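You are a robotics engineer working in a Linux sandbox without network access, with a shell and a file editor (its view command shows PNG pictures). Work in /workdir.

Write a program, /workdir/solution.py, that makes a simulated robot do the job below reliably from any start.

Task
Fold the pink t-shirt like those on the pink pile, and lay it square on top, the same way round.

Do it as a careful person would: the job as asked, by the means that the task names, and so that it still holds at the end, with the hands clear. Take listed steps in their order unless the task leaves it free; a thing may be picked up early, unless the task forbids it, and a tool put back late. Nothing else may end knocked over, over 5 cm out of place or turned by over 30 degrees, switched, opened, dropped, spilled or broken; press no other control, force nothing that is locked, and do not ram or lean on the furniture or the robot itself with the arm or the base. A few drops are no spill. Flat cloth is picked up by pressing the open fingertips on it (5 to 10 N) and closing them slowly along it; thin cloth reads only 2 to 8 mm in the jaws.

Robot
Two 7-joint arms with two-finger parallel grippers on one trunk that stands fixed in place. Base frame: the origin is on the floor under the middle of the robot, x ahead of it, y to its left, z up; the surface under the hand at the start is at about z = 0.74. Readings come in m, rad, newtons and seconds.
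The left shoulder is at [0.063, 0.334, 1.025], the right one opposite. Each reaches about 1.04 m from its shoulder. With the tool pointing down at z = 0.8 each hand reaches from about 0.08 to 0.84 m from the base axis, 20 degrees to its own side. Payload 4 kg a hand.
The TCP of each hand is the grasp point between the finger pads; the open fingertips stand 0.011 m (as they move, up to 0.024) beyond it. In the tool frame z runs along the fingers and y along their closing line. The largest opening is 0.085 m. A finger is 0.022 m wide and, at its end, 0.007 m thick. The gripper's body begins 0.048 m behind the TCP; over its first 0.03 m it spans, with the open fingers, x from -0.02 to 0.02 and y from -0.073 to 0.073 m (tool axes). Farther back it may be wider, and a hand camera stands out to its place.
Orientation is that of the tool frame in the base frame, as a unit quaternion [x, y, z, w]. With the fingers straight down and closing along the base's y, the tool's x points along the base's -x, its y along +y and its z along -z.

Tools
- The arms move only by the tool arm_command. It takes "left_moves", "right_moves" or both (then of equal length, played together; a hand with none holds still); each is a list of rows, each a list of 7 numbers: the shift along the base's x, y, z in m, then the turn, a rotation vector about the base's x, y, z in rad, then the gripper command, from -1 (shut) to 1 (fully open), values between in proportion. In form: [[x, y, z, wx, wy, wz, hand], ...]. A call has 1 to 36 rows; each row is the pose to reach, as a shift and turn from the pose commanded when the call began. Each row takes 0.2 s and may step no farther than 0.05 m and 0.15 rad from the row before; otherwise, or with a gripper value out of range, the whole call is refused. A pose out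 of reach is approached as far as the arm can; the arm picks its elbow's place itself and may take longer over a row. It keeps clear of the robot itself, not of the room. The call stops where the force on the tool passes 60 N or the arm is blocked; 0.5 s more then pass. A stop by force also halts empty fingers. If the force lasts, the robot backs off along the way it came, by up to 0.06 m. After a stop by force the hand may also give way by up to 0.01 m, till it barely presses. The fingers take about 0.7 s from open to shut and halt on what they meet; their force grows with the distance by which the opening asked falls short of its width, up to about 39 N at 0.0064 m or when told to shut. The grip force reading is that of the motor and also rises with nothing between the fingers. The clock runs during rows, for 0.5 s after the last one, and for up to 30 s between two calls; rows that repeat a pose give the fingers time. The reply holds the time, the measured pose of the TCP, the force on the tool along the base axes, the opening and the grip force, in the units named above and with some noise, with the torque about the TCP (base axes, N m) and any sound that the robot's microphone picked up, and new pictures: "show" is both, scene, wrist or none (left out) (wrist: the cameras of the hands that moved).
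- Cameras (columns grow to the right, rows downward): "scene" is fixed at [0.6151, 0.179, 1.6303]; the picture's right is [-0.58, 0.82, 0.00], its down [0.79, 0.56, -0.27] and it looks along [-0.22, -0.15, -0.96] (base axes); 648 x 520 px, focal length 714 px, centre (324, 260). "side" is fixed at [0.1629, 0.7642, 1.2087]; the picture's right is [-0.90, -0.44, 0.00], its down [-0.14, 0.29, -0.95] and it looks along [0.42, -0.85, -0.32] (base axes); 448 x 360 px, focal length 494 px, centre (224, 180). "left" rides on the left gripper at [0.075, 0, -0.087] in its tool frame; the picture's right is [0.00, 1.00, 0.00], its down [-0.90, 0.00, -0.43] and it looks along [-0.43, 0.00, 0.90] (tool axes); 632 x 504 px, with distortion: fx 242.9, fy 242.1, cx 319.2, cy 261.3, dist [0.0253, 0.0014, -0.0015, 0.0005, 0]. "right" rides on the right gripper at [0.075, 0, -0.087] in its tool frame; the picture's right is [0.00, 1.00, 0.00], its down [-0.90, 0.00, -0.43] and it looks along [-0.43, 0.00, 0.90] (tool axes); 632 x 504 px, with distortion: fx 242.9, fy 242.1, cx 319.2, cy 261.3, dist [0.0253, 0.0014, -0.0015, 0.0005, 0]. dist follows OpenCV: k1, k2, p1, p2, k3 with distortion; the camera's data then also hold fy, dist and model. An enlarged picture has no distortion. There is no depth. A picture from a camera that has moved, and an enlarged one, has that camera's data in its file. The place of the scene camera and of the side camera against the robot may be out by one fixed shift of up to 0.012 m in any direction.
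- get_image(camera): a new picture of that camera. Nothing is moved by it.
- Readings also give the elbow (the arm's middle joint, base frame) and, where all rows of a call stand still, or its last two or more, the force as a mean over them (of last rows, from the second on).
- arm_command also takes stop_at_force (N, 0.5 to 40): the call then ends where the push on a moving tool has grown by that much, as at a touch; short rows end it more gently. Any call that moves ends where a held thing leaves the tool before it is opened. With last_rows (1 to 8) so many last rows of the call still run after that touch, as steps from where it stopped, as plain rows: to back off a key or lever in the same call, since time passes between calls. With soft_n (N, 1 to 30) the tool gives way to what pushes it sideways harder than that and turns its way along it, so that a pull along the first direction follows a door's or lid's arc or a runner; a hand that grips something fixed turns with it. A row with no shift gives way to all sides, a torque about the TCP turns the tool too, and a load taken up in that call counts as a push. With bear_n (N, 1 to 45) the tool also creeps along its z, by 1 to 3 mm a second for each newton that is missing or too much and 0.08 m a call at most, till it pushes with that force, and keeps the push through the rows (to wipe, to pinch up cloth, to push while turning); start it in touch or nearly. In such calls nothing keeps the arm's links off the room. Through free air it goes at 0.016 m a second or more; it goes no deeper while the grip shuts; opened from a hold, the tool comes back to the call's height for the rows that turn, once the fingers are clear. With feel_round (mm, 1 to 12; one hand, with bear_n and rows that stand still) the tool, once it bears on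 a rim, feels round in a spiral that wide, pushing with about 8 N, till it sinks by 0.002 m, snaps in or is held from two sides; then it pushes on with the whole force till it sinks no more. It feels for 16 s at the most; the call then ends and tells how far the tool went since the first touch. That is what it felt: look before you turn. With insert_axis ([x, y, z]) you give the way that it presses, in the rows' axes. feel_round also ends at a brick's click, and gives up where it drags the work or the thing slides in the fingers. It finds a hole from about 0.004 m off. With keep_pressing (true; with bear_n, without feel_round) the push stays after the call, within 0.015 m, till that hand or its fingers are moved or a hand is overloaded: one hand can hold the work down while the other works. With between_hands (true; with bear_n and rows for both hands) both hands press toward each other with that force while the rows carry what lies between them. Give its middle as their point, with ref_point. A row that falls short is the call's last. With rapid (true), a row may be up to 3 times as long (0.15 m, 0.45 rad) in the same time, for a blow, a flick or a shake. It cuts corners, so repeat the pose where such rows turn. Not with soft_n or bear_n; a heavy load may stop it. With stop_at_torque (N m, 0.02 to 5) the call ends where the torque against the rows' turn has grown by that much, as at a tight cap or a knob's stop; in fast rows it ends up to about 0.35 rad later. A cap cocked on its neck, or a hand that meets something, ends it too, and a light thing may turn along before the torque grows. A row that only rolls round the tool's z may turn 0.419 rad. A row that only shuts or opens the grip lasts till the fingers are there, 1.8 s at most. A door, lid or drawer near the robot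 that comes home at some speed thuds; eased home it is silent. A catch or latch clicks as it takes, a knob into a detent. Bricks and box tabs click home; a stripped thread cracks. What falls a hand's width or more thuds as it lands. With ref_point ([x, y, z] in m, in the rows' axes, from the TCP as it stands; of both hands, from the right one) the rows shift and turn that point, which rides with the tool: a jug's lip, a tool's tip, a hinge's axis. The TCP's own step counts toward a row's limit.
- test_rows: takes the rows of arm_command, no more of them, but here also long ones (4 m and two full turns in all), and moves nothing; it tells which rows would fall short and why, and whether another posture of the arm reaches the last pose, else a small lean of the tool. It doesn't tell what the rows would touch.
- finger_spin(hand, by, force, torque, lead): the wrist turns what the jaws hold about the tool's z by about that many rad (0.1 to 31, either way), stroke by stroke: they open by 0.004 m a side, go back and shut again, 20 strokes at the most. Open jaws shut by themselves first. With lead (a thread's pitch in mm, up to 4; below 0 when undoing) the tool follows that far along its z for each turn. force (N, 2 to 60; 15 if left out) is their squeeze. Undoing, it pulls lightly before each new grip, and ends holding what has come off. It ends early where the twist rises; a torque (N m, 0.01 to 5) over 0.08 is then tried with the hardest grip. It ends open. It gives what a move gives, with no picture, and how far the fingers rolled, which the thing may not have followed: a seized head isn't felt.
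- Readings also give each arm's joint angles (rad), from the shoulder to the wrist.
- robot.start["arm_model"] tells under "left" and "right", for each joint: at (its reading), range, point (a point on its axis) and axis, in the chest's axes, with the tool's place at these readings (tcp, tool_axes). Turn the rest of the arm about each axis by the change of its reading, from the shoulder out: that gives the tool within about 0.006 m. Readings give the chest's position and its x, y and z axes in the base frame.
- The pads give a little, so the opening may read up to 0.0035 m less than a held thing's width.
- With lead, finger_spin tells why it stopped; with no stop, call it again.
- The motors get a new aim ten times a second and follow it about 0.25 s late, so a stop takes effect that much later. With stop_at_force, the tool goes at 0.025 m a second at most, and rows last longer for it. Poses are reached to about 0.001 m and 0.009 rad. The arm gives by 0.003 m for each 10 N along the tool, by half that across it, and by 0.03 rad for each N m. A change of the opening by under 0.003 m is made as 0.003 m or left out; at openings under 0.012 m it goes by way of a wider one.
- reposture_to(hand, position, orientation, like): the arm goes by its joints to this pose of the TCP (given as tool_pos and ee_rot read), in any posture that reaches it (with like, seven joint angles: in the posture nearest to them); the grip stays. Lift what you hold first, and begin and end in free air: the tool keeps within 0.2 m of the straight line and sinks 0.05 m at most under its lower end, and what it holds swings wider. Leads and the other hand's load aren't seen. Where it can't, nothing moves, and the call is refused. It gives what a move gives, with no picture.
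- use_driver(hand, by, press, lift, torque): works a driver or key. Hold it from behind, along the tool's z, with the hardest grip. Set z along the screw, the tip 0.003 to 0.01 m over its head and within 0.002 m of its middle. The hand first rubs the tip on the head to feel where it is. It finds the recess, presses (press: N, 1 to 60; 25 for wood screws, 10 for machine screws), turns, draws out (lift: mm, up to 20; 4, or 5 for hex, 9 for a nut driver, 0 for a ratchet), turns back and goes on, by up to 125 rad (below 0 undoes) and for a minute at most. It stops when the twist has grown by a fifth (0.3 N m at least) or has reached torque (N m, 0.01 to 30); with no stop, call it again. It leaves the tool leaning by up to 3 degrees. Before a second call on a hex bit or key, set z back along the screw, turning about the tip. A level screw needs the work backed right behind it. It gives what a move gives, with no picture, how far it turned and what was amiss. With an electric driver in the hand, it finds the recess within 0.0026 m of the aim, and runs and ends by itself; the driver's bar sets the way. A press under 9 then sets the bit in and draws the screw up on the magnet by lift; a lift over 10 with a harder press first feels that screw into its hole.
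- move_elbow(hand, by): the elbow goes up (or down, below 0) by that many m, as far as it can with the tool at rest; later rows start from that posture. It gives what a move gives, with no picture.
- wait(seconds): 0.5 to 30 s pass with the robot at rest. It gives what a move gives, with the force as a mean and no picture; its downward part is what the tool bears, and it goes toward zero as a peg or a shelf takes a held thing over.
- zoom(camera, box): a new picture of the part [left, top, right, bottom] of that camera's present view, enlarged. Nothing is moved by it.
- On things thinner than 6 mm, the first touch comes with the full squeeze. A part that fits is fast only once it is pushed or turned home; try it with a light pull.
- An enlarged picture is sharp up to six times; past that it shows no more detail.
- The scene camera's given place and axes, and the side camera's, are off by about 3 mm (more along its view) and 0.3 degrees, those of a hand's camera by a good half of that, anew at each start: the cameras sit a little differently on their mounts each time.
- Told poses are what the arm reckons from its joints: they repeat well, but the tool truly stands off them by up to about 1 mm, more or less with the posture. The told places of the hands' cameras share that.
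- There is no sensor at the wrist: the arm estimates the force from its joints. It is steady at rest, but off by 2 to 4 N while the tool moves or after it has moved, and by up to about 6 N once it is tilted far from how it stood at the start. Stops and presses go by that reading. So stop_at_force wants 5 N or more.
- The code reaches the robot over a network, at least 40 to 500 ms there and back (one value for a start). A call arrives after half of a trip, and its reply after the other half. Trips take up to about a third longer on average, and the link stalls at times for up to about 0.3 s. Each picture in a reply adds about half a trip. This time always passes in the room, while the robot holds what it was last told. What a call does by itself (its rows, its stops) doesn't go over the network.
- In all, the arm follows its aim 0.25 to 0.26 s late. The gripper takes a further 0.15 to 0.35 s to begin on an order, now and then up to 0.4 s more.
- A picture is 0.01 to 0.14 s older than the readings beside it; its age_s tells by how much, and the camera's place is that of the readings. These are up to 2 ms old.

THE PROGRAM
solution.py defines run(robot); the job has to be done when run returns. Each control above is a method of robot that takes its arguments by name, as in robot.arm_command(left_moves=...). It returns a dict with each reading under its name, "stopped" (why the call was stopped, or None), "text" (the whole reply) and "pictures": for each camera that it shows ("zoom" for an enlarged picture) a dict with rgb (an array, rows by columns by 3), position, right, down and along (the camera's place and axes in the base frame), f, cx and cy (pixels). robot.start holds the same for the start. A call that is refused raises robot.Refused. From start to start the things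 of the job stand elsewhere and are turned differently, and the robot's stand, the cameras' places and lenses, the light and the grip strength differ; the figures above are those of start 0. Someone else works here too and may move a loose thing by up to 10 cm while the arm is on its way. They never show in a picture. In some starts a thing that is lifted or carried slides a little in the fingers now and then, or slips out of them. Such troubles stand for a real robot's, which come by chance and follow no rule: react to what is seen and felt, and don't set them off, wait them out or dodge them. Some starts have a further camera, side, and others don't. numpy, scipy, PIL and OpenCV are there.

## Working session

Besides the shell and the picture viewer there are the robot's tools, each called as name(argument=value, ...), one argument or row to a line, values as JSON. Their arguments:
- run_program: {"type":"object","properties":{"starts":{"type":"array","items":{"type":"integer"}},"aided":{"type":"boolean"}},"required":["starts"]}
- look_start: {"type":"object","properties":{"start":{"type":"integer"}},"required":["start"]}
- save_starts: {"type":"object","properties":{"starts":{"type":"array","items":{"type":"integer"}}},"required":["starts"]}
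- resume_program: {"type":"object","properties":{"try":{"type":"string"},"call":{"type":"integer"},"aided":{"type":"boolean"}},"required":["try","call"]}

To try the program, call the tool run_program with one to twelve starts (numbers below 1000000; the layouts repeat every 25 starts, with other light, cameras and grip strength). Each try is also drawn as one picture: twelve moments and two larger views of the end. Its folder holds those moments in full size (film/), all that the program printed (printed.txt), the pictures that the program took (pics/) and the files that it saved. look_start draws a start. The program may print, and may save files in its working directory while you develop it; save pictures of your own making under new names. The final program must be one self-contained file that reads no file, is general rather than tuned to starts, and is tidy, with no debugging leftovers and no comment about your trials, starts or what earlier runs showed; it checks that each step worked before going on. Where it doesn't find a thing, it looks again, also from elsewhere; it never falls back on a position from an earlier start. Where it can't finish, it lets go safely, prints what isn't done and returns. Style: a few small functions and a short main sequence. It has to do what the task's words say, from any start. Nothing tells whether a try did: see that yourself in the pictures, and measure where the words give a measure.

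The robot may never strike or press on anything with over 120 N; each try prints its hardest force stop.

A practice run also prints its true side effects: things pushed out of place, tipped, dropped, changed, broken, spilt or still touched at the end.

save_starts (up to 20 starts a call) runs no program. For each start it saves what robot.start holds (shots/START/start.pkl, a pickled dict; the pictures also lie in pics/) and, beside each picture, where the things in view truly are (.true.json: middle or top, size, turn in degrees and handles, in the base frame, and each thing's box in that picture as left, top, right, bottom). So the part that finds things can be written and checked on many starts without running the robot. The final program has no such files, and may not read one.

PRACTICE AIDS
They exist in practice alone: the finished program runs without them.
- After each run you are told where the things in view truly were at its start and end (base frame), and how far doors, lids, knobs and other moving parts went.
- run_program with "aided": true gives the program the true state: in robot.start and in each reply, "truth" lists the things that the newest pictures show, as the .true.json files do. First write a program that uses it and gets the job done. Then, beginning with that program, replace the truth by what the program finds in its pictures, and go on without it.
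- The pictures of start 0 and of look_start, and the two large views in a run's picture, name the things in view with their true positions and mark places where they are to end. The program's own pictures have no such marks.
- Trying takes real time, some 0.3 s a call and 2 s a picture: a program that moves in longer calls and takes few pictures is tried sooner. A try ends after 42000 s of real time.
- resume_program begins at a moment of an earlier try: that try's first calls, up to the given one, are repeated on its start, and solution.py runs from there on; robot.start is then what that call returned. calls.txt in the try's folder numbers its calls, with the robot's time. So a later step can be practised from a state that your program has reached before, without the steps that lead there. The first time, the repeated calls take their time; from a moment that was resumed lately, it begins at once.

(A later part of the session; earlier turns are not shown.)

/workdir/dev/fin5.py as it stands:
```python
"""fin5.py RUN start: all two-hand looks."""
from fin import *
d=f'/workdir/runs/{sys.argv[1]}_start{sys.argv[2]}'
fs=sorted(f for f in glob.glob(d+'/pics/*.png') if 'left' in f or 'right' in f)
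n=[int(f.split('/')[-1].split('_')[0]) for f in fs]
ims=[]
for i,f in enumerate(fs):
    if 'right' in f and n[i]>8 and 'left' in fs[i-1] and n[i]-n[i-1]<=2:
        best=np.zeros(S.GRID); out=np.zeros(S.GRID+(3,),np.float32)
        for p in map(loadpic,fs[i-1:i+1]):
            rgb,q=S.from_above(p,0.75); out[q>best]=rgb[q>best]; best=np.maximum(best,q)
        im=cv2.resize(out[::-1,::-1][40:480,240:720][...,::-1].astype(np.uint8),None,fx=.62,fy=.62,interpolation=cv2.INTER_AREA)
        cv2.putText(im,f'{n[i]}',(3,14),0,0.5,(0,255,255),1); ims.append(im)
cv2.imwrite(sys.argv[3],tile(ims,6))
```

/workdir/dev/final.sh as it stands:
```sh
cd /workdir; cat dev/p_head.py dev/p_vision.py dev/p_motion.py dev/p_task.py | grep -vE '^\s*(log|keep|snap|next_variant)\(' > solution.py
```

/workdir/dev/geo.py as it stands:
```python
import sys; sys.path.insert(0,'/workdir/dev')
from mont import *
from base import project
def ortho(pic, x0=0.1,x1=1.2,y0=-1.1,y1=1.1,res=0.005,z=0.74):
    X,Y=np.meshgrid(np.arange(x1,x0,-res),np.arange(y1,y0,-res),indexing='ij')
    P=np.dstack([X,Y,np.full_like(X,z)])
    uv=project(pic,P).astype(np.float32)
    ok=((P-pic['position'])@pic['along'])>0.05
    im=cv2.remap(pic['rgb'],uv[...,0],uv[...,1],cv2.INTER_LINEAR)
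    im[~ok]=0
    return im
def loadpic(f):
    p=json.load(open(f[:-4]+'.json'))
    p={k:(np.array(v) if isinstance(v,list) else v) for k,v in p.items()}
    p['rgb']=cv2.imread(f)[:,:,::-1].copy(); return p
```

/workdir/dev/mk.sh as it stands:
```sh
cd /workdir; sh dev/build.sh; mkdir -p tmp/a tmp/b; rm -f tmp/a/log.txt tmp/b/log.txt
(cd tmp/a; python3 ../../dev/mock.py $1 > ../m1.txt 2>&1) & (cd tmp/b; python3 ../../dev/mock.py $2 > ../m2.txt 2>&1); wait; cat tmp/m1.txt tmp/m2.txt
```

View /workdir/tmp/b715.png

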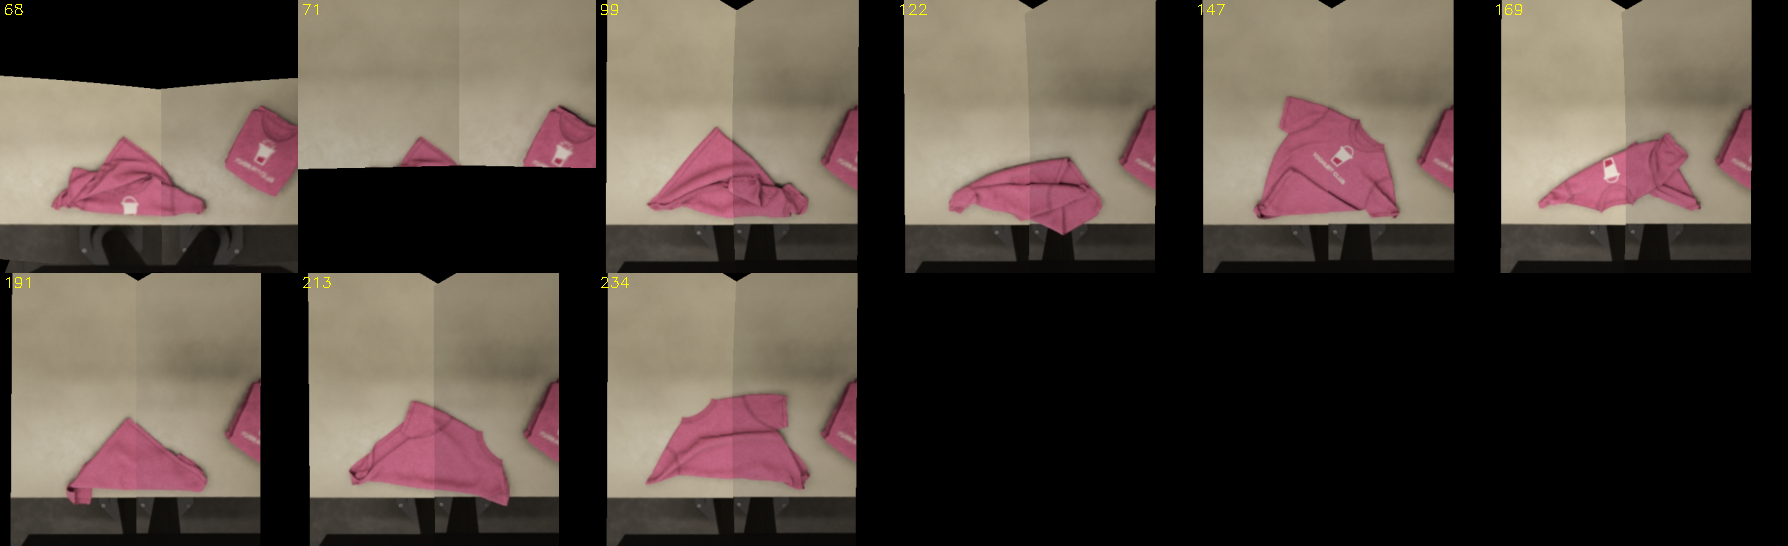

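View /workdir/tmp/a.png

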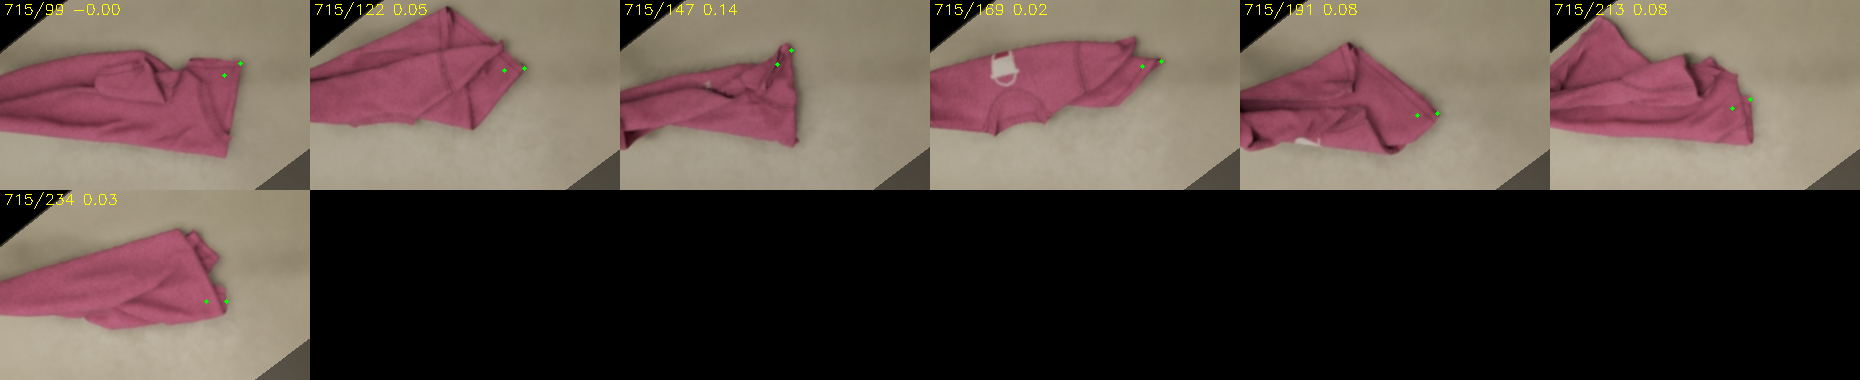

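```bash
cd /workdir; timeout 400 sh dev/mk.sh "2" "3" | grep -v q7 | tail -20; sh dev/final.sh; python3 -m py_compile solution.py; cp solution.py dev/final_041.py; diff dev/final_039.py solution.py; awk 'length>120' solution.py | wc -l; grep -nE 'open\(|log\(|keep\(|imwrite|truth' solution.py
```

```text
== start 2
The t-shirt lies folded on the pile.
   pile err [0.19 0.24] clock 160 stage 8 pics 23 cpu 44
== start 3
The t-shirt lies folded on the pile.
   pile err [0.02 0.15] clock 163 stage 8 pics 23 cpu 50
761c761
<         self.on_pile = False
---
>         self.on_pile, self.shakes = False, 0
873c873,876
<         """Draw the cloth out between both hands, short of taut, and lay it down toward the robot."""
---
>         """Draw the cloth out between both hands, short of taut, and lay it down toward the robot.
> 
>         The end to take next is, by turns, the one in the right hand and the corner that hung lowest.
>         """
889c892,893
<         self.next_end = np.array([near - 0.06, y - gap / 2 - 0.06])
---
>         self.shakes += 1
>         self.next_end = np.array([near - 0.06, y - gap / 2 - 0.06] if self.shakes % 2 else [near + 10, y])
975d978
<             heaped = error > (0.009 if cover > 0.9 else 0.0075) or cover < 0.45
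976a980,981
>             opened = cover > (0.9 if folded_away.any() else 0.55)
>             heaped = error > (0.009 if opened else 0.0075) or cover < 0.45
1276c1281
<         if not trouble or job.arms.reply['clock'] > 1300:
---
>         if not trouble or job.arms.reply['clock'] > 1800:
0
189:            smooth = ndimage.gaussian_gradient_magnitude(np.log(rgb.sum(axis=2) + 10), 2) < 0.02
```

run_program(
  starts=[815,805,821,800,803,807,808,811,812,813,814,816],
  aided=false,
)

```text
start 815: the program ran to its end; ended at 300 s after 109 calls; force stops 0; side effects: none; picture: runs/041_start815/film.png
truly, at the start (base frame, m): pink t-shirt middle [0.526, 0.03, 0.766], its own corners (two of the hem, then the upper outer ends) [[0.489, 0.062, 0.742], [0.529, 0.015, 0.767], [0.465, 0.14, 0.742], [0.475, -0.041, 0.741]], the middle of its top edge [0.63, 0.102, 0.743], 20% lying open; folded pink t-shirt middle [0.57, -0.341, 0.771], turned -120.0 degrees; folded pink t-shirt middle [0.58, -0.338, 0.75], turned -122.0 degrees
truly, at the end (base frame, m): pink t-shirt middle [0.574, -0.333, 0.795], its own corners (two of the hem, then the upper outer ends) [[0.692, -0.336, 0.787], [0.642, -0.417, 0.79], [0.629, -0.332, 0.793], [0.591, -0.373, 0.793]], the middle of its top edge [0.681, -0.396, 0.777], 29% lying open
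The t-shirt lies folded on the pile.

start 805: the program ran to its end; ended at 333 s after 112 calls; force stops 0; side effects: none; picture: runs/041_start805/film.png
truly, at the start (base frame, m): pink t-shirt middle [0.615, -0.017, 0.766], its own corners (two of the hem, then the upper outer ends) [[0.572, 0.008, 0.742], [0.62, -0.031, 0.767], [0.535, 0.081, 0.742], [0.577, -0.096, 0.741]], the middle of its top edge [0.704, 0.072, 0.743], 20% lying open; folded pink t-shirt middle [0.653, -0.251, 0.771], turned -102.0 degrees; folded pink t-shirt middle [0.663, -0.254, 0.75], turned -105.0 degrees
truly, at the end (base frame, m): pink t-shirt middle [0.649, -0.248, 0.795], its own corners (two of the hem, then the upper outer ends) [[0.785, -0.231, 0.786], [0.761, -0.323, 0.791], [0.705, -0.201, 0.792], [0.67, -0.311, 0.795]], the middle of its top edge [0.763, -0.272, 0.787], 24% lying open
The t-shirt lies folded on the pile.

start 821: the program ran to its end; ended at 459 s after 199 calls; force stops 0; side effects: none; picture: runs/041_start821/film.png
truly, at the start (base frame, m): pink t-shirt middle [0.435, -0.467, 0.766], its own corners (two of the hem, then the upper outer ends) [[0.39, -0.447, 0.742], [0.442, -0.481, 0.767], [0.345, -0.379, 0.742], [0.406, -0.55, 0.741]], the middle of its top edge [0.514, -0.369, 0.743], 20% lying open; folded pink t-shirt middle [0.4, -0.796, 0.771], turned -81.0 degrees; folded pink t-shirt middle [0.412, -0.784, 0.75], turned -84.0 degrees
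truly, at the end (base frame, m): pink t-shirt middle [0.393, -0.797, 0.797], its own corners (two of the hem, then the upper outer ends) [[0.502, -0.765, 0.788], [0.52, -0.835, 0.786], [0.415, -0.737, 0.791], [0.459, -0.814, 0.808]], the middle of its top edge [0.509, -0.778, 0.785], 25% lying open; thermometer box middle [0.37, 0.71, 0.749], turned 4.0 degrees; folded pink t-shirt middle [0.404, -0.797, 0.771], turned -82.0 degrees; folded pink t-shirt middle [0.415, -0.794, 0.75], turned -85.0 degrees; white mailer right inner wall middle [0.342, 0.846, 0.741], turned to 0.0 degrees (shut 90.0, open 0.0)
truly, parts that move: white mailer right inner wall turns from 90 (shut) to 0 (open) degrees: 0 at the start, 0 to 0 on the way, 0 at the end
The t-shirt lies folded on the pile.

start 800: the program ran to its end; ended at 266 s after 104 calls; force stops 0; side effects: none; picture: runs/041_start800/film.png
truly, at the start (base frame, m): pink t-shirt middle [0.614, 0.156, 0.766], its own corners (two of the hem, then the upper outer ends) [[0.564, 0.162, 0.742], [0.624, 0.145, 0.767], [0.502, 0.214, 0.742], [0.61, 0.068, 0.741]], the middle of its top edge [0.661, 0.273, 0.743], 20% lying open; folded pink t-shirt middle [0.54, -0.286, 0.771], turned -95.0 degrees; folded pink t-shirt middle [0.549, -0.287, 0.75], turned -98.0 degrees
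truly, at the end (base frame, m): pink t-shirt middle [0.534, -0.288, 0.798], its own corners (two of the hem, then the upper outer ends) [[0.673, -0.256, 0.787], [0.65, -0.345, 0.791], [0.571, -0.226, 0.794], [0.558, -0.33, 0.809]], the middle of its top edge [0.648, -0.304, 0.795], 24% lying open
The t-shirt lies folded on the pile.

start 803: the program ran to its end; ended at 266 s after 113 calls; force stops 0; side effects: none; picture: runs/041_start803/film.png
truly, at the start (base frame, m): pink t-shirt middle [0.362, -0.131, 0.766], its own corners (two of the hem, then the upper outer ends) [[0.314, -0.12, 0.742], [0.372, -0.143, 0.767], [0.256, -0.063, 0.742], [0.351, -0.218, 0.741]], the middle of its top edge [0.419, -0.019, 0.743], 20% lying open; folded pink t-shirt middle [0.437, -0.472, 0.771], turned -91.0 degrees; folded pink t-shirt middle [0.446, -0.469, 0.75], turned -94.0 degrees
truly, at the end (base frame, m): pink t-shirt middle [0.435, -0.475, 0.796], its own corners (two of the hem, then the upper outer ends) [[0.557, -0.426, 0.785], [0.554, -0.536, 0.789], [0.49, -0.434, 0.794], [0.467, -0.516, 0.798]], the middle of its top edge [0.546, -0.47, 0.786], 25% lying open; folded pink t-shirt middle [0.437, -0.472, 0.771], turned -91.0 degrees; folded pink t-shirt middle [0.446, -0.469, 0.75], turned -94.0 degrees
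The t-shirt lies folded on the pile.

start 807: the program ran to its end; ended at 253 s after 105 calls; force stops 0; side effects: none; picture: runs/041_start807/film.png
truly, at the start (base frame, m): pink t-shirt middle [0.409, 0.217, 0.766], its own corners (two of the hem, then the upper outer ends) [[0.364, 0.24, 0.742], [0.415, 0.203, 0.767], [0.323, 0.309, 0.742], [0.376, 0.135, 0.741]], the middle of its top edge [0.492, 0.311, 0.743], 20% lying open; folded pink t-shirt middle [0.453, -0.207, 0.771], turned -106.0 degrees; folded pink t-shirt middle [0.463, -0.207, 0.75], turned -108.0 degrees
truly, at the end (base frame, m): pink t-shirt middle [0.447, -0.207, 0.795], its own corners (two of the hem, then the upper outer ends) [[0.567, -0.179, 0.792], [0.535, -0.281, 0.787], [0.502, -0.173, 0.799], [0.459, -0.272, 0.797]], the middle of its top edge [0.564, -0.252, 0.78], 26% lying open
The t-shirt lies folded on the pile.

start 808: the program ran to its end; ended at 303 s after 117 calls; force stops 0; side effects: none; picture: runs/041_start808/film.png
truly, at the start (base frame, m): pink t-shirt middle [0.595, 0.001, 0.766], its own corners (two of the hem, then the upper outer ends) [[0.561, 0.037, 0.742], [0.596, -0.014, 0.767], [0.546, 0.116, 0.742], [0.537, -0.065, 0.741]], the middle of its top edge [0.706, 0.061, 0.743], 20% lying open; folded pink t-shirt middle [0.635, -0.353, 0.771], turned -97.0 degrees; folded pink t-shirt middle [0.644, -0.357, 0.75], turned -100.0 degrees
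truly, at the end (base frame, m): pink t-shirt middle [0.646, -0.357, 0.795], its own corners (two of the hem, then the upper outer ends) [[0.776, -0.316, 0.785], [0.753, -0.449, 0.782], [0.705, -0.327, 0.788], [0.669, -0.402, 0.792]], the middle of its top edge [0.756, -0.373, 0.781], 26% lying open
The t-shirt lies folded on the pile.

start 811: the program ran to its end; ended at 233 s after 101 calls; force stops 0; side effects: none; picture: runs/041_start811/film.png
truly, at the start (base frame, m): pink t-shirt middle [0.39, 0.095, 0.766], its own corners (two of the hem, then the upper outer ends) [[0.357, 0.133, 0.742], [0.39, 0.08, 0.767], [0.346, 0.213, 0.742], [0.328, 0.032, 0.741]], the middle of its top edge [0.503, 0.151, 0.743], 20% lying open; folded pink t-shirt middle [0.499, -0.194, 0.771], turned -102.0 degrees; folded pink t-shirt middle [0.508, -0.197, 0.75], turned -104.0 degrees
truly, at the end (base frame, m): pink t-shirt middle [0.498, -0.192, 0.796], its own corners (two of the hem, then the upper outer ends) [[0.622, -0.172, 0.785], [0.589, -0.28, 0.786], [0.55, -0.137, 0.792], [0.518, -0.235, 0.8]], the middle of its top edge [0.619, -0.221, 0.78], 25% lying open
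The t-shirt lies folded on the pile.

start 812: the program ran to its end; ended at 589 s after 245 calls; force stops 0; side effects: none; picture: runs/041_start812/film.png
truly, at the start (base frame, m): pink t-shirt middle [0.5, 0.079, 0.766], its own corners (two of the hem, then the upper outer ends) [[0.462, 0.11, 0.742], [0.503, 0.064, 0.767], [0.437, 0.187, 0.742], [0.45, 0.006, 0.741]], the middle of its top edge [0.602, 0.153, 0.743], 20% lying open; folded pink t-shirt middle [0.539, -0.204, 0.771], turned -118.0 degrees; folded pink t-shirt middle [0.549, -0.2, 0.75], turned -120.0 degrees
truly, at the end (base frame, m): pink t-shirt middle [0.528, -0.197, 0.795], its own corners (two of the hem, then the upper outer ends) [[0.653, -0.228, 0.787], [0.611, -0.287, 0.788], [0.565, -0.164, 0.801], [0.555, -0.219, 0.79]], the middle of its top edge [0.63, -0.25, 0.789], 25% lying open
The t-shirt lies folded on the pile.

start 813: the program ran to its end; ended at 289 s after 111 calls; force stops 0; side effects: none; picture: runs/041_start813/film.png
truly, at the start (base frame, m): pink t-shirt middle [0.498, 0.027, 0.766], its own corners (two of the hem, then the upper outer ends) [[0.457, 0.054, 0.742], [0.503, 0.013, 0.767], [0.423, 0.128, 0.742], [0.457, -0.051, 0.741]], the middle of its top edge [0.591, 0.112, 0.743], 20% lying open; folded pink t-shirt middle [0.534, -0.262, 0.771], turned -99.0 degrees; folded pink t-shirt middle [0.543, -0.266, 0.75], turned -101.0 degrees
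truly, at the end (base frame, m): pink t-shirt middle [0.53, -0.265, 0.796], its own corners (two of the hem, then the upper outer ends) [[0.644, -0.252, 0.79], [0.621, -0.343, 0.787], [0.582, -0.221, 0.792], [0.549, -0.311, 0.796]], the middle of its top edge [0.651, -0.289, 0.782], 26% lying open
The t-shirt lies folded on the pile.

start 814: the program ran to its end; ended at 276 s after 107 calls; force stops 0; side effects: none; picture: runs/041_start814/film.png
truly, at the start (base frame, m): pink t-shirt middle [0.564, 0.124, 0.766], its own corners (two of the hem, then the upper outer ends) [[0.517, 0.139, 0.742], [0.572, 0.112, 0.767], [0.464, 0.201, 0.742], [0.545, 0.038, 0.741]], the middle of its top edge [0.631, 0.231, 0.743], 20% lying open; folded pink t-shirt middle [0.579, -0.215, 0.771], turned -107.0 degrees; folded pink t-shirt middle [0.589, -0.215, 0.75], turned -110.0 degrees
truly, at the end (base frame, m): pink t-shirt middle [0.581, -0.215, 0.797], its own corners (two of the hem, then the upper outer ends) [[0.71, -0.196, 0.782], [0.643, -0.305, 0.79], [0.646, -0.181, 0.796], [0.619, -0.279, 0.809]], the middle of its top edge [0.69, -0.25, 0.781], 26% lying open
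The t-shirt lies folded on the pile.

start 816: the program ran to its end; ended at 261 s after 111 calls; force stops 0; side effects: none; picture: runs/041_start816/film.png
truly, at the start (base frame, m): pink t-shirt middle [0.493, 0.054, 0.766], its own corners (two of the hem, then the upper outer ends) [[0.443, 0.055, 0.742], [0.504, 0.043, 0.767], [0.376, 0.099, 0.742], [0.499, -0.034, 0.741]], the middle of its top edge [0.527, 0.175, 0.743], 20% lying open; folded pink t-shirt middle [0.533, -0.358, 0.771], turned -69.0 degrees; folded pink t-shirt middle [0.542, -0.347, 0.75], turned -71.0 degrees
truly, at the end (base frame, m): pink t-shirt middle [0.541, -0.36, 0.794], its own corners (two of the hem, then the upper outer ends) [[0.642, -0.275, 0.781], [0.669, -0.373, 0.785], [0.566, -0.303, 0.79], [0.595, -0.395, 0.794]], the middle of its top edge [0.654, -0.326, 0.783], 26% lying open; folded pink t-shirt middle [0.533, -0.358, 0.771], turned -69.0 degrees
The t-shirt lies folded on the pile.
```

```bash
cd /workdir/dev; python3 fin.py 041; tail -25 fin.py; for d in ../runs/041_*; do echo $d $(cat $d/printed.txt); done
```

```text
    P = np.dstack([S.placed(frame, np.dstack([u, v])), np.full(u.shape, z)]) - picture['position']
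    x, y, d = np.moveaxis(P @ np.array([picture['right'], picture['down'], picture['along']]).T, -1, 0); x, y = x / d, y / d
    k = 1 + (x * x + y * y) * picture['dist'][0]
    return cv2.remap(picture['rgb'], (picture['cx'] + picture['f'] * x * k).astype(np.float32), (picture['cy'] + picture['fy'] * y * k).astype(np.float32), cv2.INTER_CUBIC)[...,::-1].copy()
def tile(ims,n=4):
    while len(ims)%n: ims.append(np.zeros_like(ims[0]))
    return np.vstack([np.hstack(ims[i:i+n]) for i in range(0,len(ims),n)])
def show(f,label):
    p=loadpic(f); v=S.View([p],0.80)
    m=S.largest(v.cloth)
    pr=S.cells_of(v.printed&m)
    fr,size=S.box_around(m,S.angle(S.box_around(m)[0][:2]-pr.mean(axis=0)) if len(pr) else 0)
    im=top(p,0.80,fr)
    a=(np.array([160,160])-S.FOLDED*500).astype(int); b=(np.array([160,160])+S.FOLDED*500).astype(int)
    cv2.rectangle(im,tuple(a.tolist()),tuple(b.tolist()),(0,255,0),1)
    cv2.putText(im,f'{label} {size[0]:.3f}x{size[1]:.3f}',(3,14),0,0.5,(0,255,255),1)
    return im
if __name__=='__main__':
    ims=[]
    for d in sorted(glob.glob(f'/workdir/runs/{sys.argv[1]}_start*')):
        s=d.split('start')[-1]
        if len(sys.argv)>2 and s not in sys.argv[2].split(','): continue
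        fs=sorted(f for f in glob.glob(d+'/pics/*.png') if 'left' in f or 'right' in f)
        ims.append(show(fs[-1],s))
    cv2.imwrite('/workdir/tmp/a.png',tile(ims))
../runs/041_start800 The t-shirt lies folded on the pile.
../runs/041_start803 The t-shirt lies folded on the pile.
../runs/041_start805 The t-shirt lies folded on the pile.
../runs/041_start807 The t-shirt lies folded on the pile.
../runs/041_start808 The t-shirt lies folded on the pile.
../runs/041_start811 The t-shirt lies folded on the pile.
../runs/041_start812 The t-shirt lies folded on the pile.
../runs/041_start813 The t-shirt lies folded on the pile.
../runs/041_start814 The t-shirt lies folded on the pile.
../runs/041_start815 The t-shirt lies folded on the pile.
../runs/041_start816 The t-shirt lies folded on the pile.
../runs/041_start821 The t-shirt lies folded on the pile.
```

View /workdir/tmp/a.png

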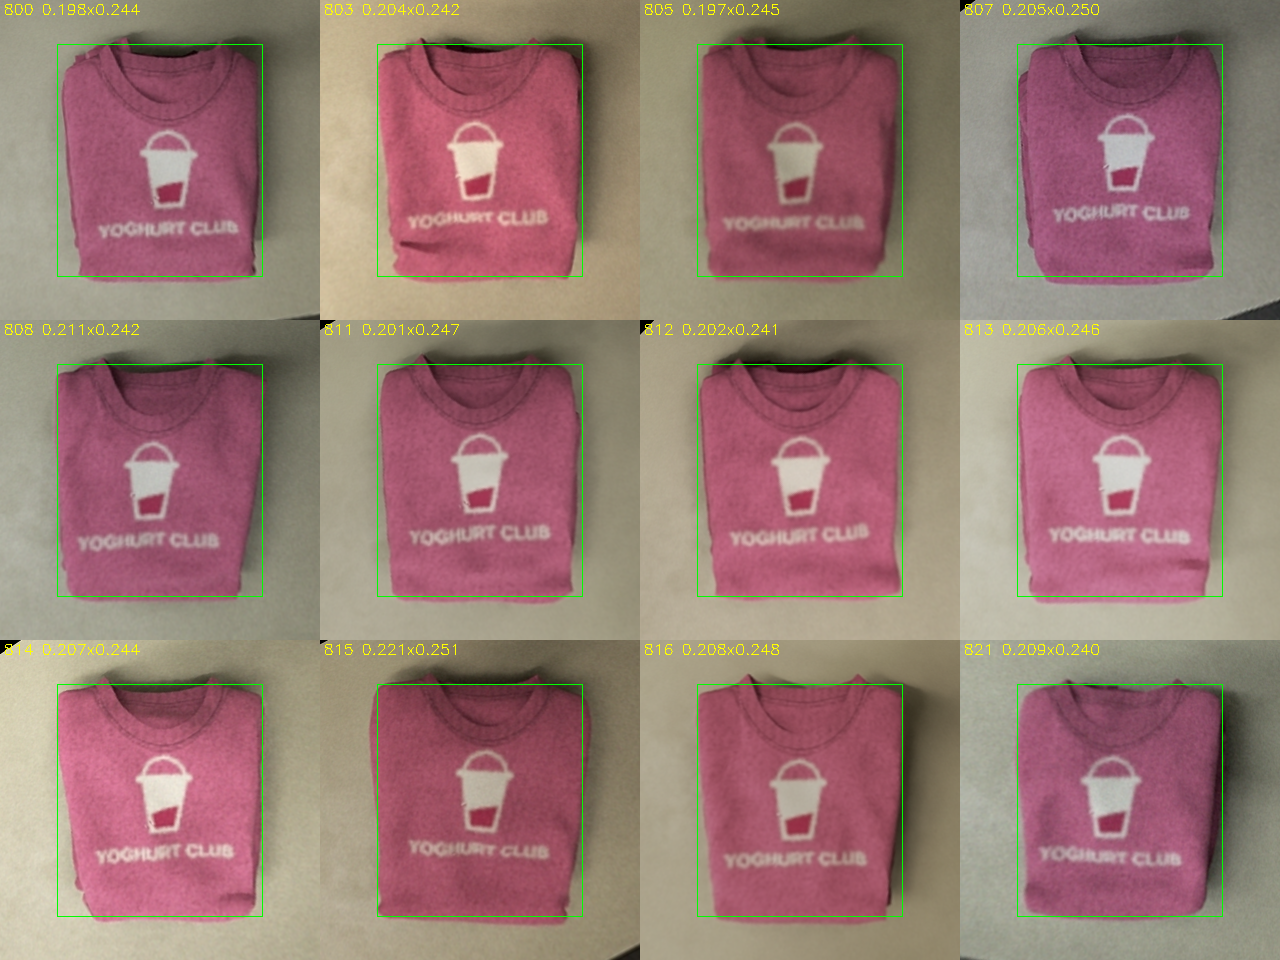

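```bash
cd /workdir; cmp solution.py dev/final_041.py && echo same; ls -l --time-style=full-iso tmp/a.png; cd dev; python3 fin5.py 041 812 /workdir/tmp/b812.png; python3 fin5.py 041 821 /workdir/tmp/b821.png; python3 spr.py 041 s41.pkl
```

```text
same
-rw-r--r-- 1 agent agent 1551487 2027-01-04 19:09:30.089987676 +0000 tmp/a.png
041_start800 36 err 0.0036 cover 0.68 0 [0.018 0.018] [0.66 0.27 0.76]
041_start803 36 err 0.0040 cover 0.63 0 [0.015 0.014] [0.63 0.19 0.71]
041_start805 37 err 0.0046 cover 0.63 0 [0.017 0.014] [0.64 0.32 0.72]
041_start807 36 err 0.0034 cover 0.67 0 [0.016 0.019] [0.64 0.38 0.76]
041_start808 36 err 0.0048 cover 0.63 0 [0.011 0.016] [0.69 0.23 0.74]
041_start811 36 err 0.0040 cover 0.62 0 [0.017 0.018] [0.64 0.38 0.75]
041_start812 42 err 0.0095 cover 0.58 0 [-0.096  0.015] [0.52 0.48 1.  ]
041_start812 68 err 0.0091 cover 0.32 0 [0.018 0.005] [ 0.53  0.24 -0.02]
041_start812 93 err 0.0100 cover 0.51 1 [-0.057  0.015] [ 0.62  0.21 -0.46]
041_start812 118 err 0.0095 cover 0.56 1 [ 0.018 -0.045] [0.35 0.32 2.71]
041_start812 141 err 0.0092 cover 0.45 0 [ 0.001 -0.005] [0.57 0.26 0.21]
041_start812 165 err 0.0088 cover 0.53 0 [-0.05   0.013] [ 0.6   0.2  -0.37]
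041_start812 185 err 0.0056 cover 0.66 1 [0.003 0.018] [0.62 0.41 0.7 ]
041_start812 207 err 0.0046 cover 0.74 0 [0.006 0.018] [0.63 0.43 0.75]
041_start813 36 err 0.0048 cover 0.62 0 [0.018 0.015] [0.62 0.32 0.81]
041_start814 36 err 0.0045 cover 0.61 0 [0.013 0.016] [0.63 0.37 0.7 ]
041_start815 37 err 0.0057 cover 0.64 0 [0.008 0.016] [0.64 0.27 0.75]
041_start816 35 err 0.0041 cover 0.65 0 [0.019 0.019] [0.64 0.22 0.77]
041_start821 37 err 0.0100 cover 0.46 0 [ 0.018 -0.129] [ 0.38 -0.15  2.42]
041_start821 64 err 0.0079 cover 0.45 0 [ 0.017 -0.067] [ 0.52 -0.34 -0.79]
041_start821 87 err 0.0056 cover 0.59 0 [ 0.017 -0.054] [ 0.52 -0.43 -1.03]
041_start821 110 err 0.0090 cover 0.48 0 [-0.074  0.016] [ 0.61 -0.25 -0.07]
041_start821 133 err 0.0059 cover 0.59 0 [ 0.016 -0.014] [ 0.57 -0.39 -0.91]
041_start821 211 err 0.0096 cover 0.28 0 [ 0.014 -0.194] [ 0.49 -0.17 -0.55]
```

View /workdir/runs/041_start821/film.png

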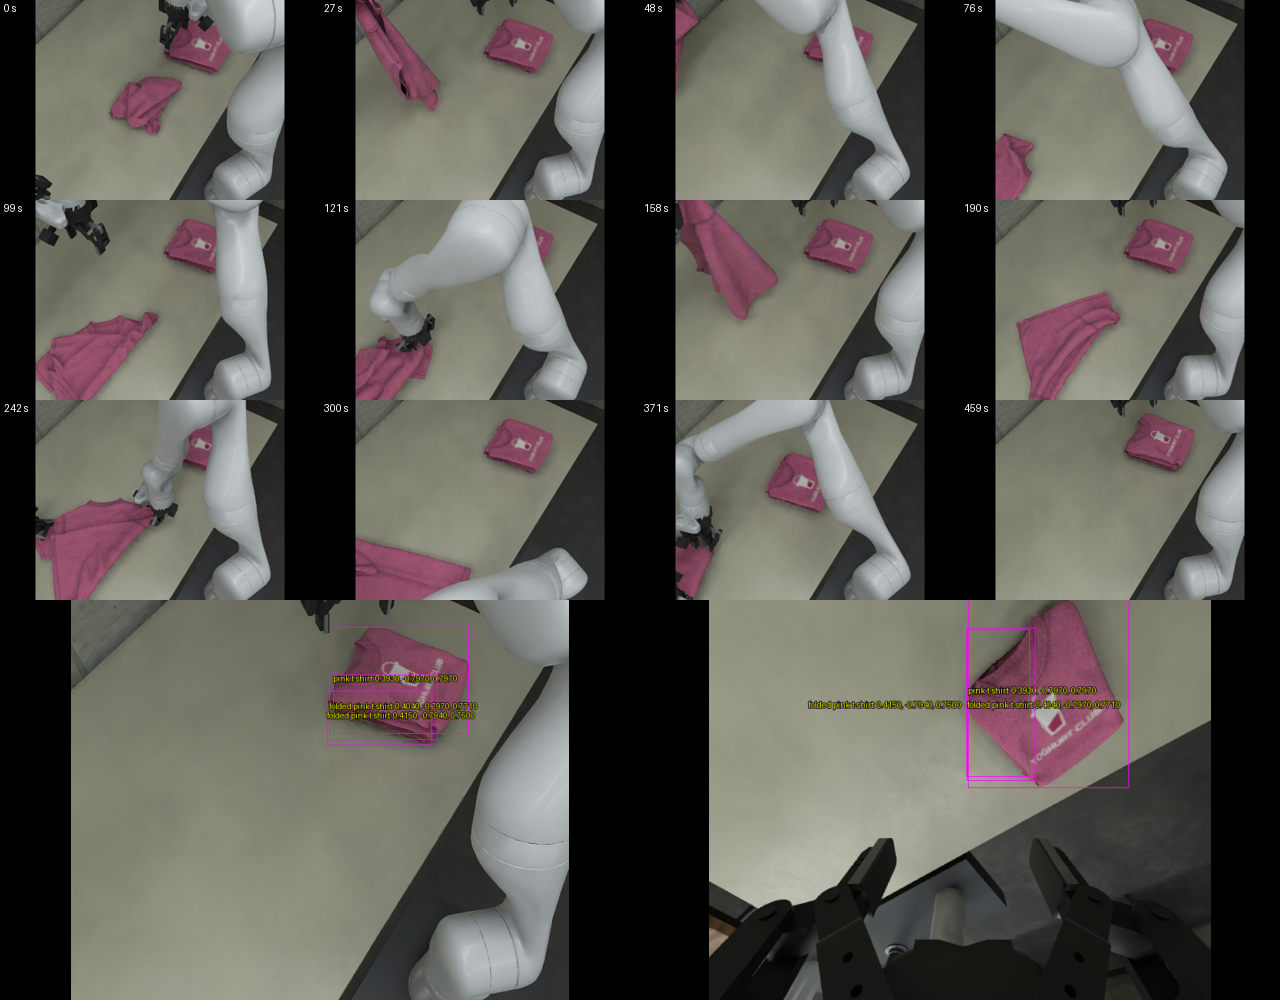

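View /workdir/tmp/b812.png

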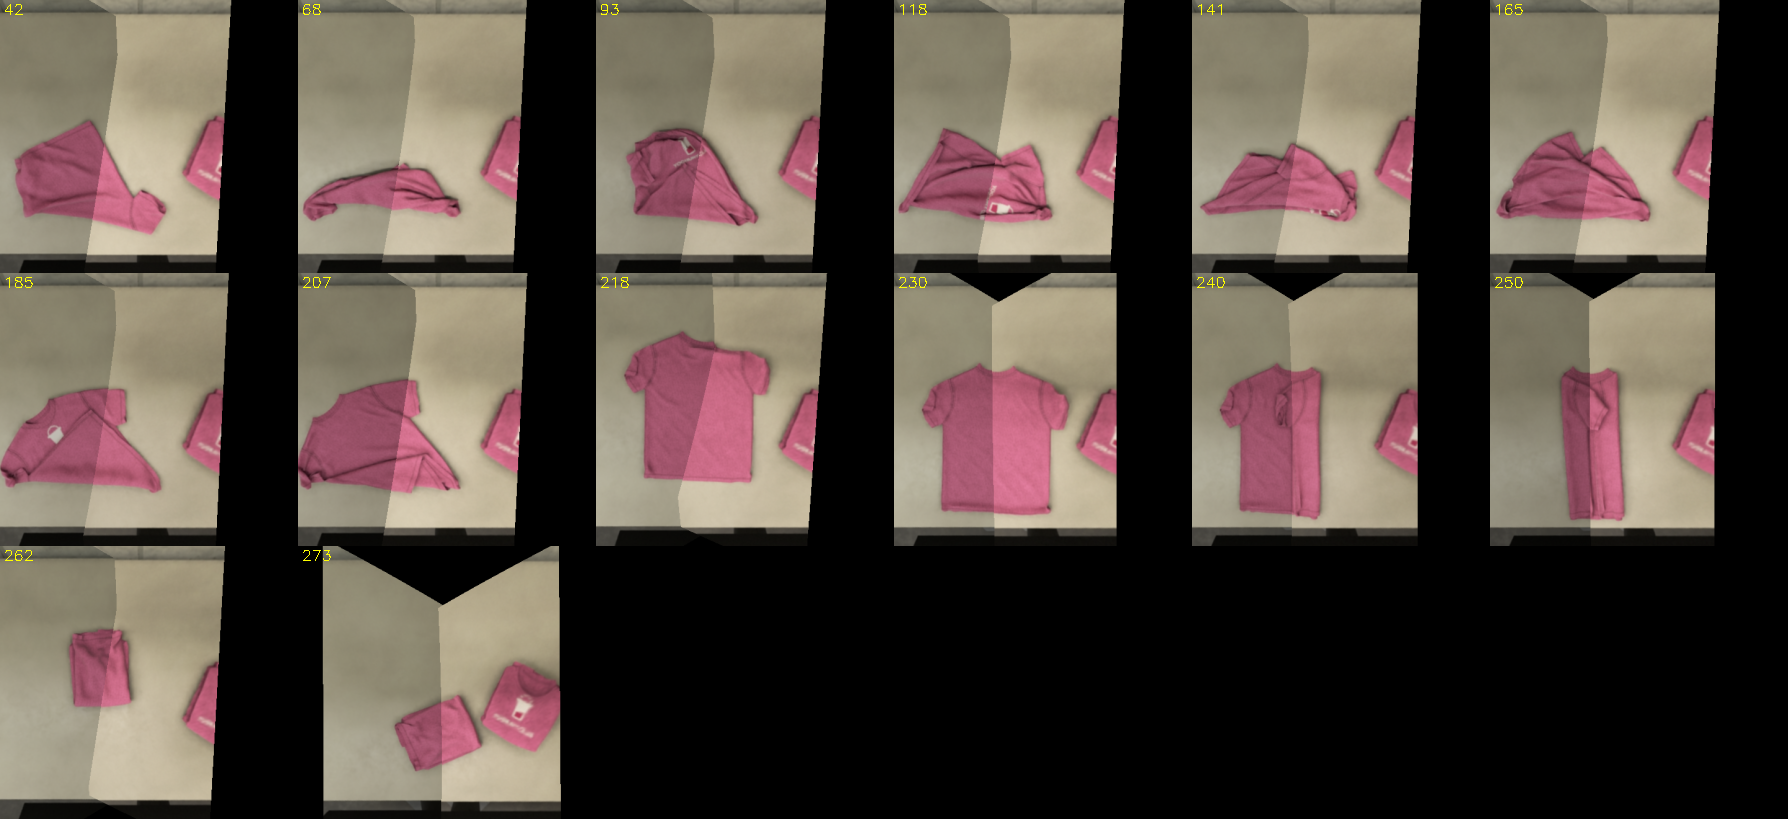

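```bash
cd /workdir; python3 -m py_compile solution.py && echo compiles; python3 -m pyflakes solution.py 2>&1 | head; grep -nE '^(import|from) ' solution.py; grep -nE 'print\(|open\(|imwrite|imread|pickle|truth|sleep' solution.py; grep -n '#' solution.py; cmp solution.py dev/final_041.py && echo same
```

```text
compiles
python3.13: No module named pyflakes
2:import contextlib
4:import cv2
5:import numpy as np
6:from scipy import ndimage, optimize
7:from scipy.spatial.transform import Rotation
109:def footprint(frame, margin=0.0):
243:        core = (depth_in(view.cloth) > 0.07) & footprint(frame, -0.04)
250:def height_of_print(pictures, frame):
252:    patch = footprint(frame, -0.025)
312:def fit_print(printed, motif, way):
784:        close, patch = self.look_down(nearer_hand(rough), rough[:2], 0.3), footprint(rough)
787:        top = height_of_print([close, aside], rough)
790:        self.motif = within(self.pile, cells_of(view.printed & footprint(self.pile)))
797:            view.cloth &= footprint(self.pile, 0.12)
806:        if area(footprint(self.pile, -0.015) & top.seen & ~top.cloth) > 0.002:
818:            cut = self.shirt & ndimage.binary_dilation(~self.view.seen, iterations=2) & ~footprint(self.pile, 0.08)
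828:        return depth_in(self.table & ~footprint(self.pile, 0.02))
1137:        cloth = largest(view.cloth & footprint(self.pile, 0.1))
1159:            collar = within(self.pile, placed(fit_print(printed, self.motif, self.pile[2]), (0, 0.07)))
1272:        print('Setback:', setback)
1283:    print(f'Not done: the t-shirt does not lie neatly folded on the pile ({trouble}).' if trouble
1289:            print('Not done: the pile is not back in its place.')
19:# The top view's grid in the base frame.
22:# Half of the t-shirt's outline: across from its middle, and up from its collar.
90:# ---------------------------------------------------------------- seeing
328:# ---------------------------------------------------------------- moving
329:# A pose is x, y, z of the shut fingertips, the heading of the hand's camera, the lean of the fingers toward
330:# x and y, and the opening.
332:TIP = 0.0245    # from the TCP to the shut fingertips
333:CHEST = 0.132   # the least x at which a wrist clears the trunk
334:WRIST, ELBOW = 8, 13    # their places among the balls of an arm's shape
675:# ---------------------------------------------------------------- the job
680:CREASE = {1: (0.087, 0.083), -1: (0.088, 0.077)}  # of each side, from the middle: at the shoulder and at the hem
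681:TRAIL = 1.7     # the heading along which the hanging t-shirt is trailed
682:PULL = 0.12     # how far it is drawn back by its hem
683:TAPER = 0.06    # the angle at which the pile's sides run in toward its fold
763:    # Looking
837:    # Spreading
993:    # Folding
1052:    # Stacking
1172:    # Sliding a pile that only one hand reaches
1220:    # Recovering
same
```

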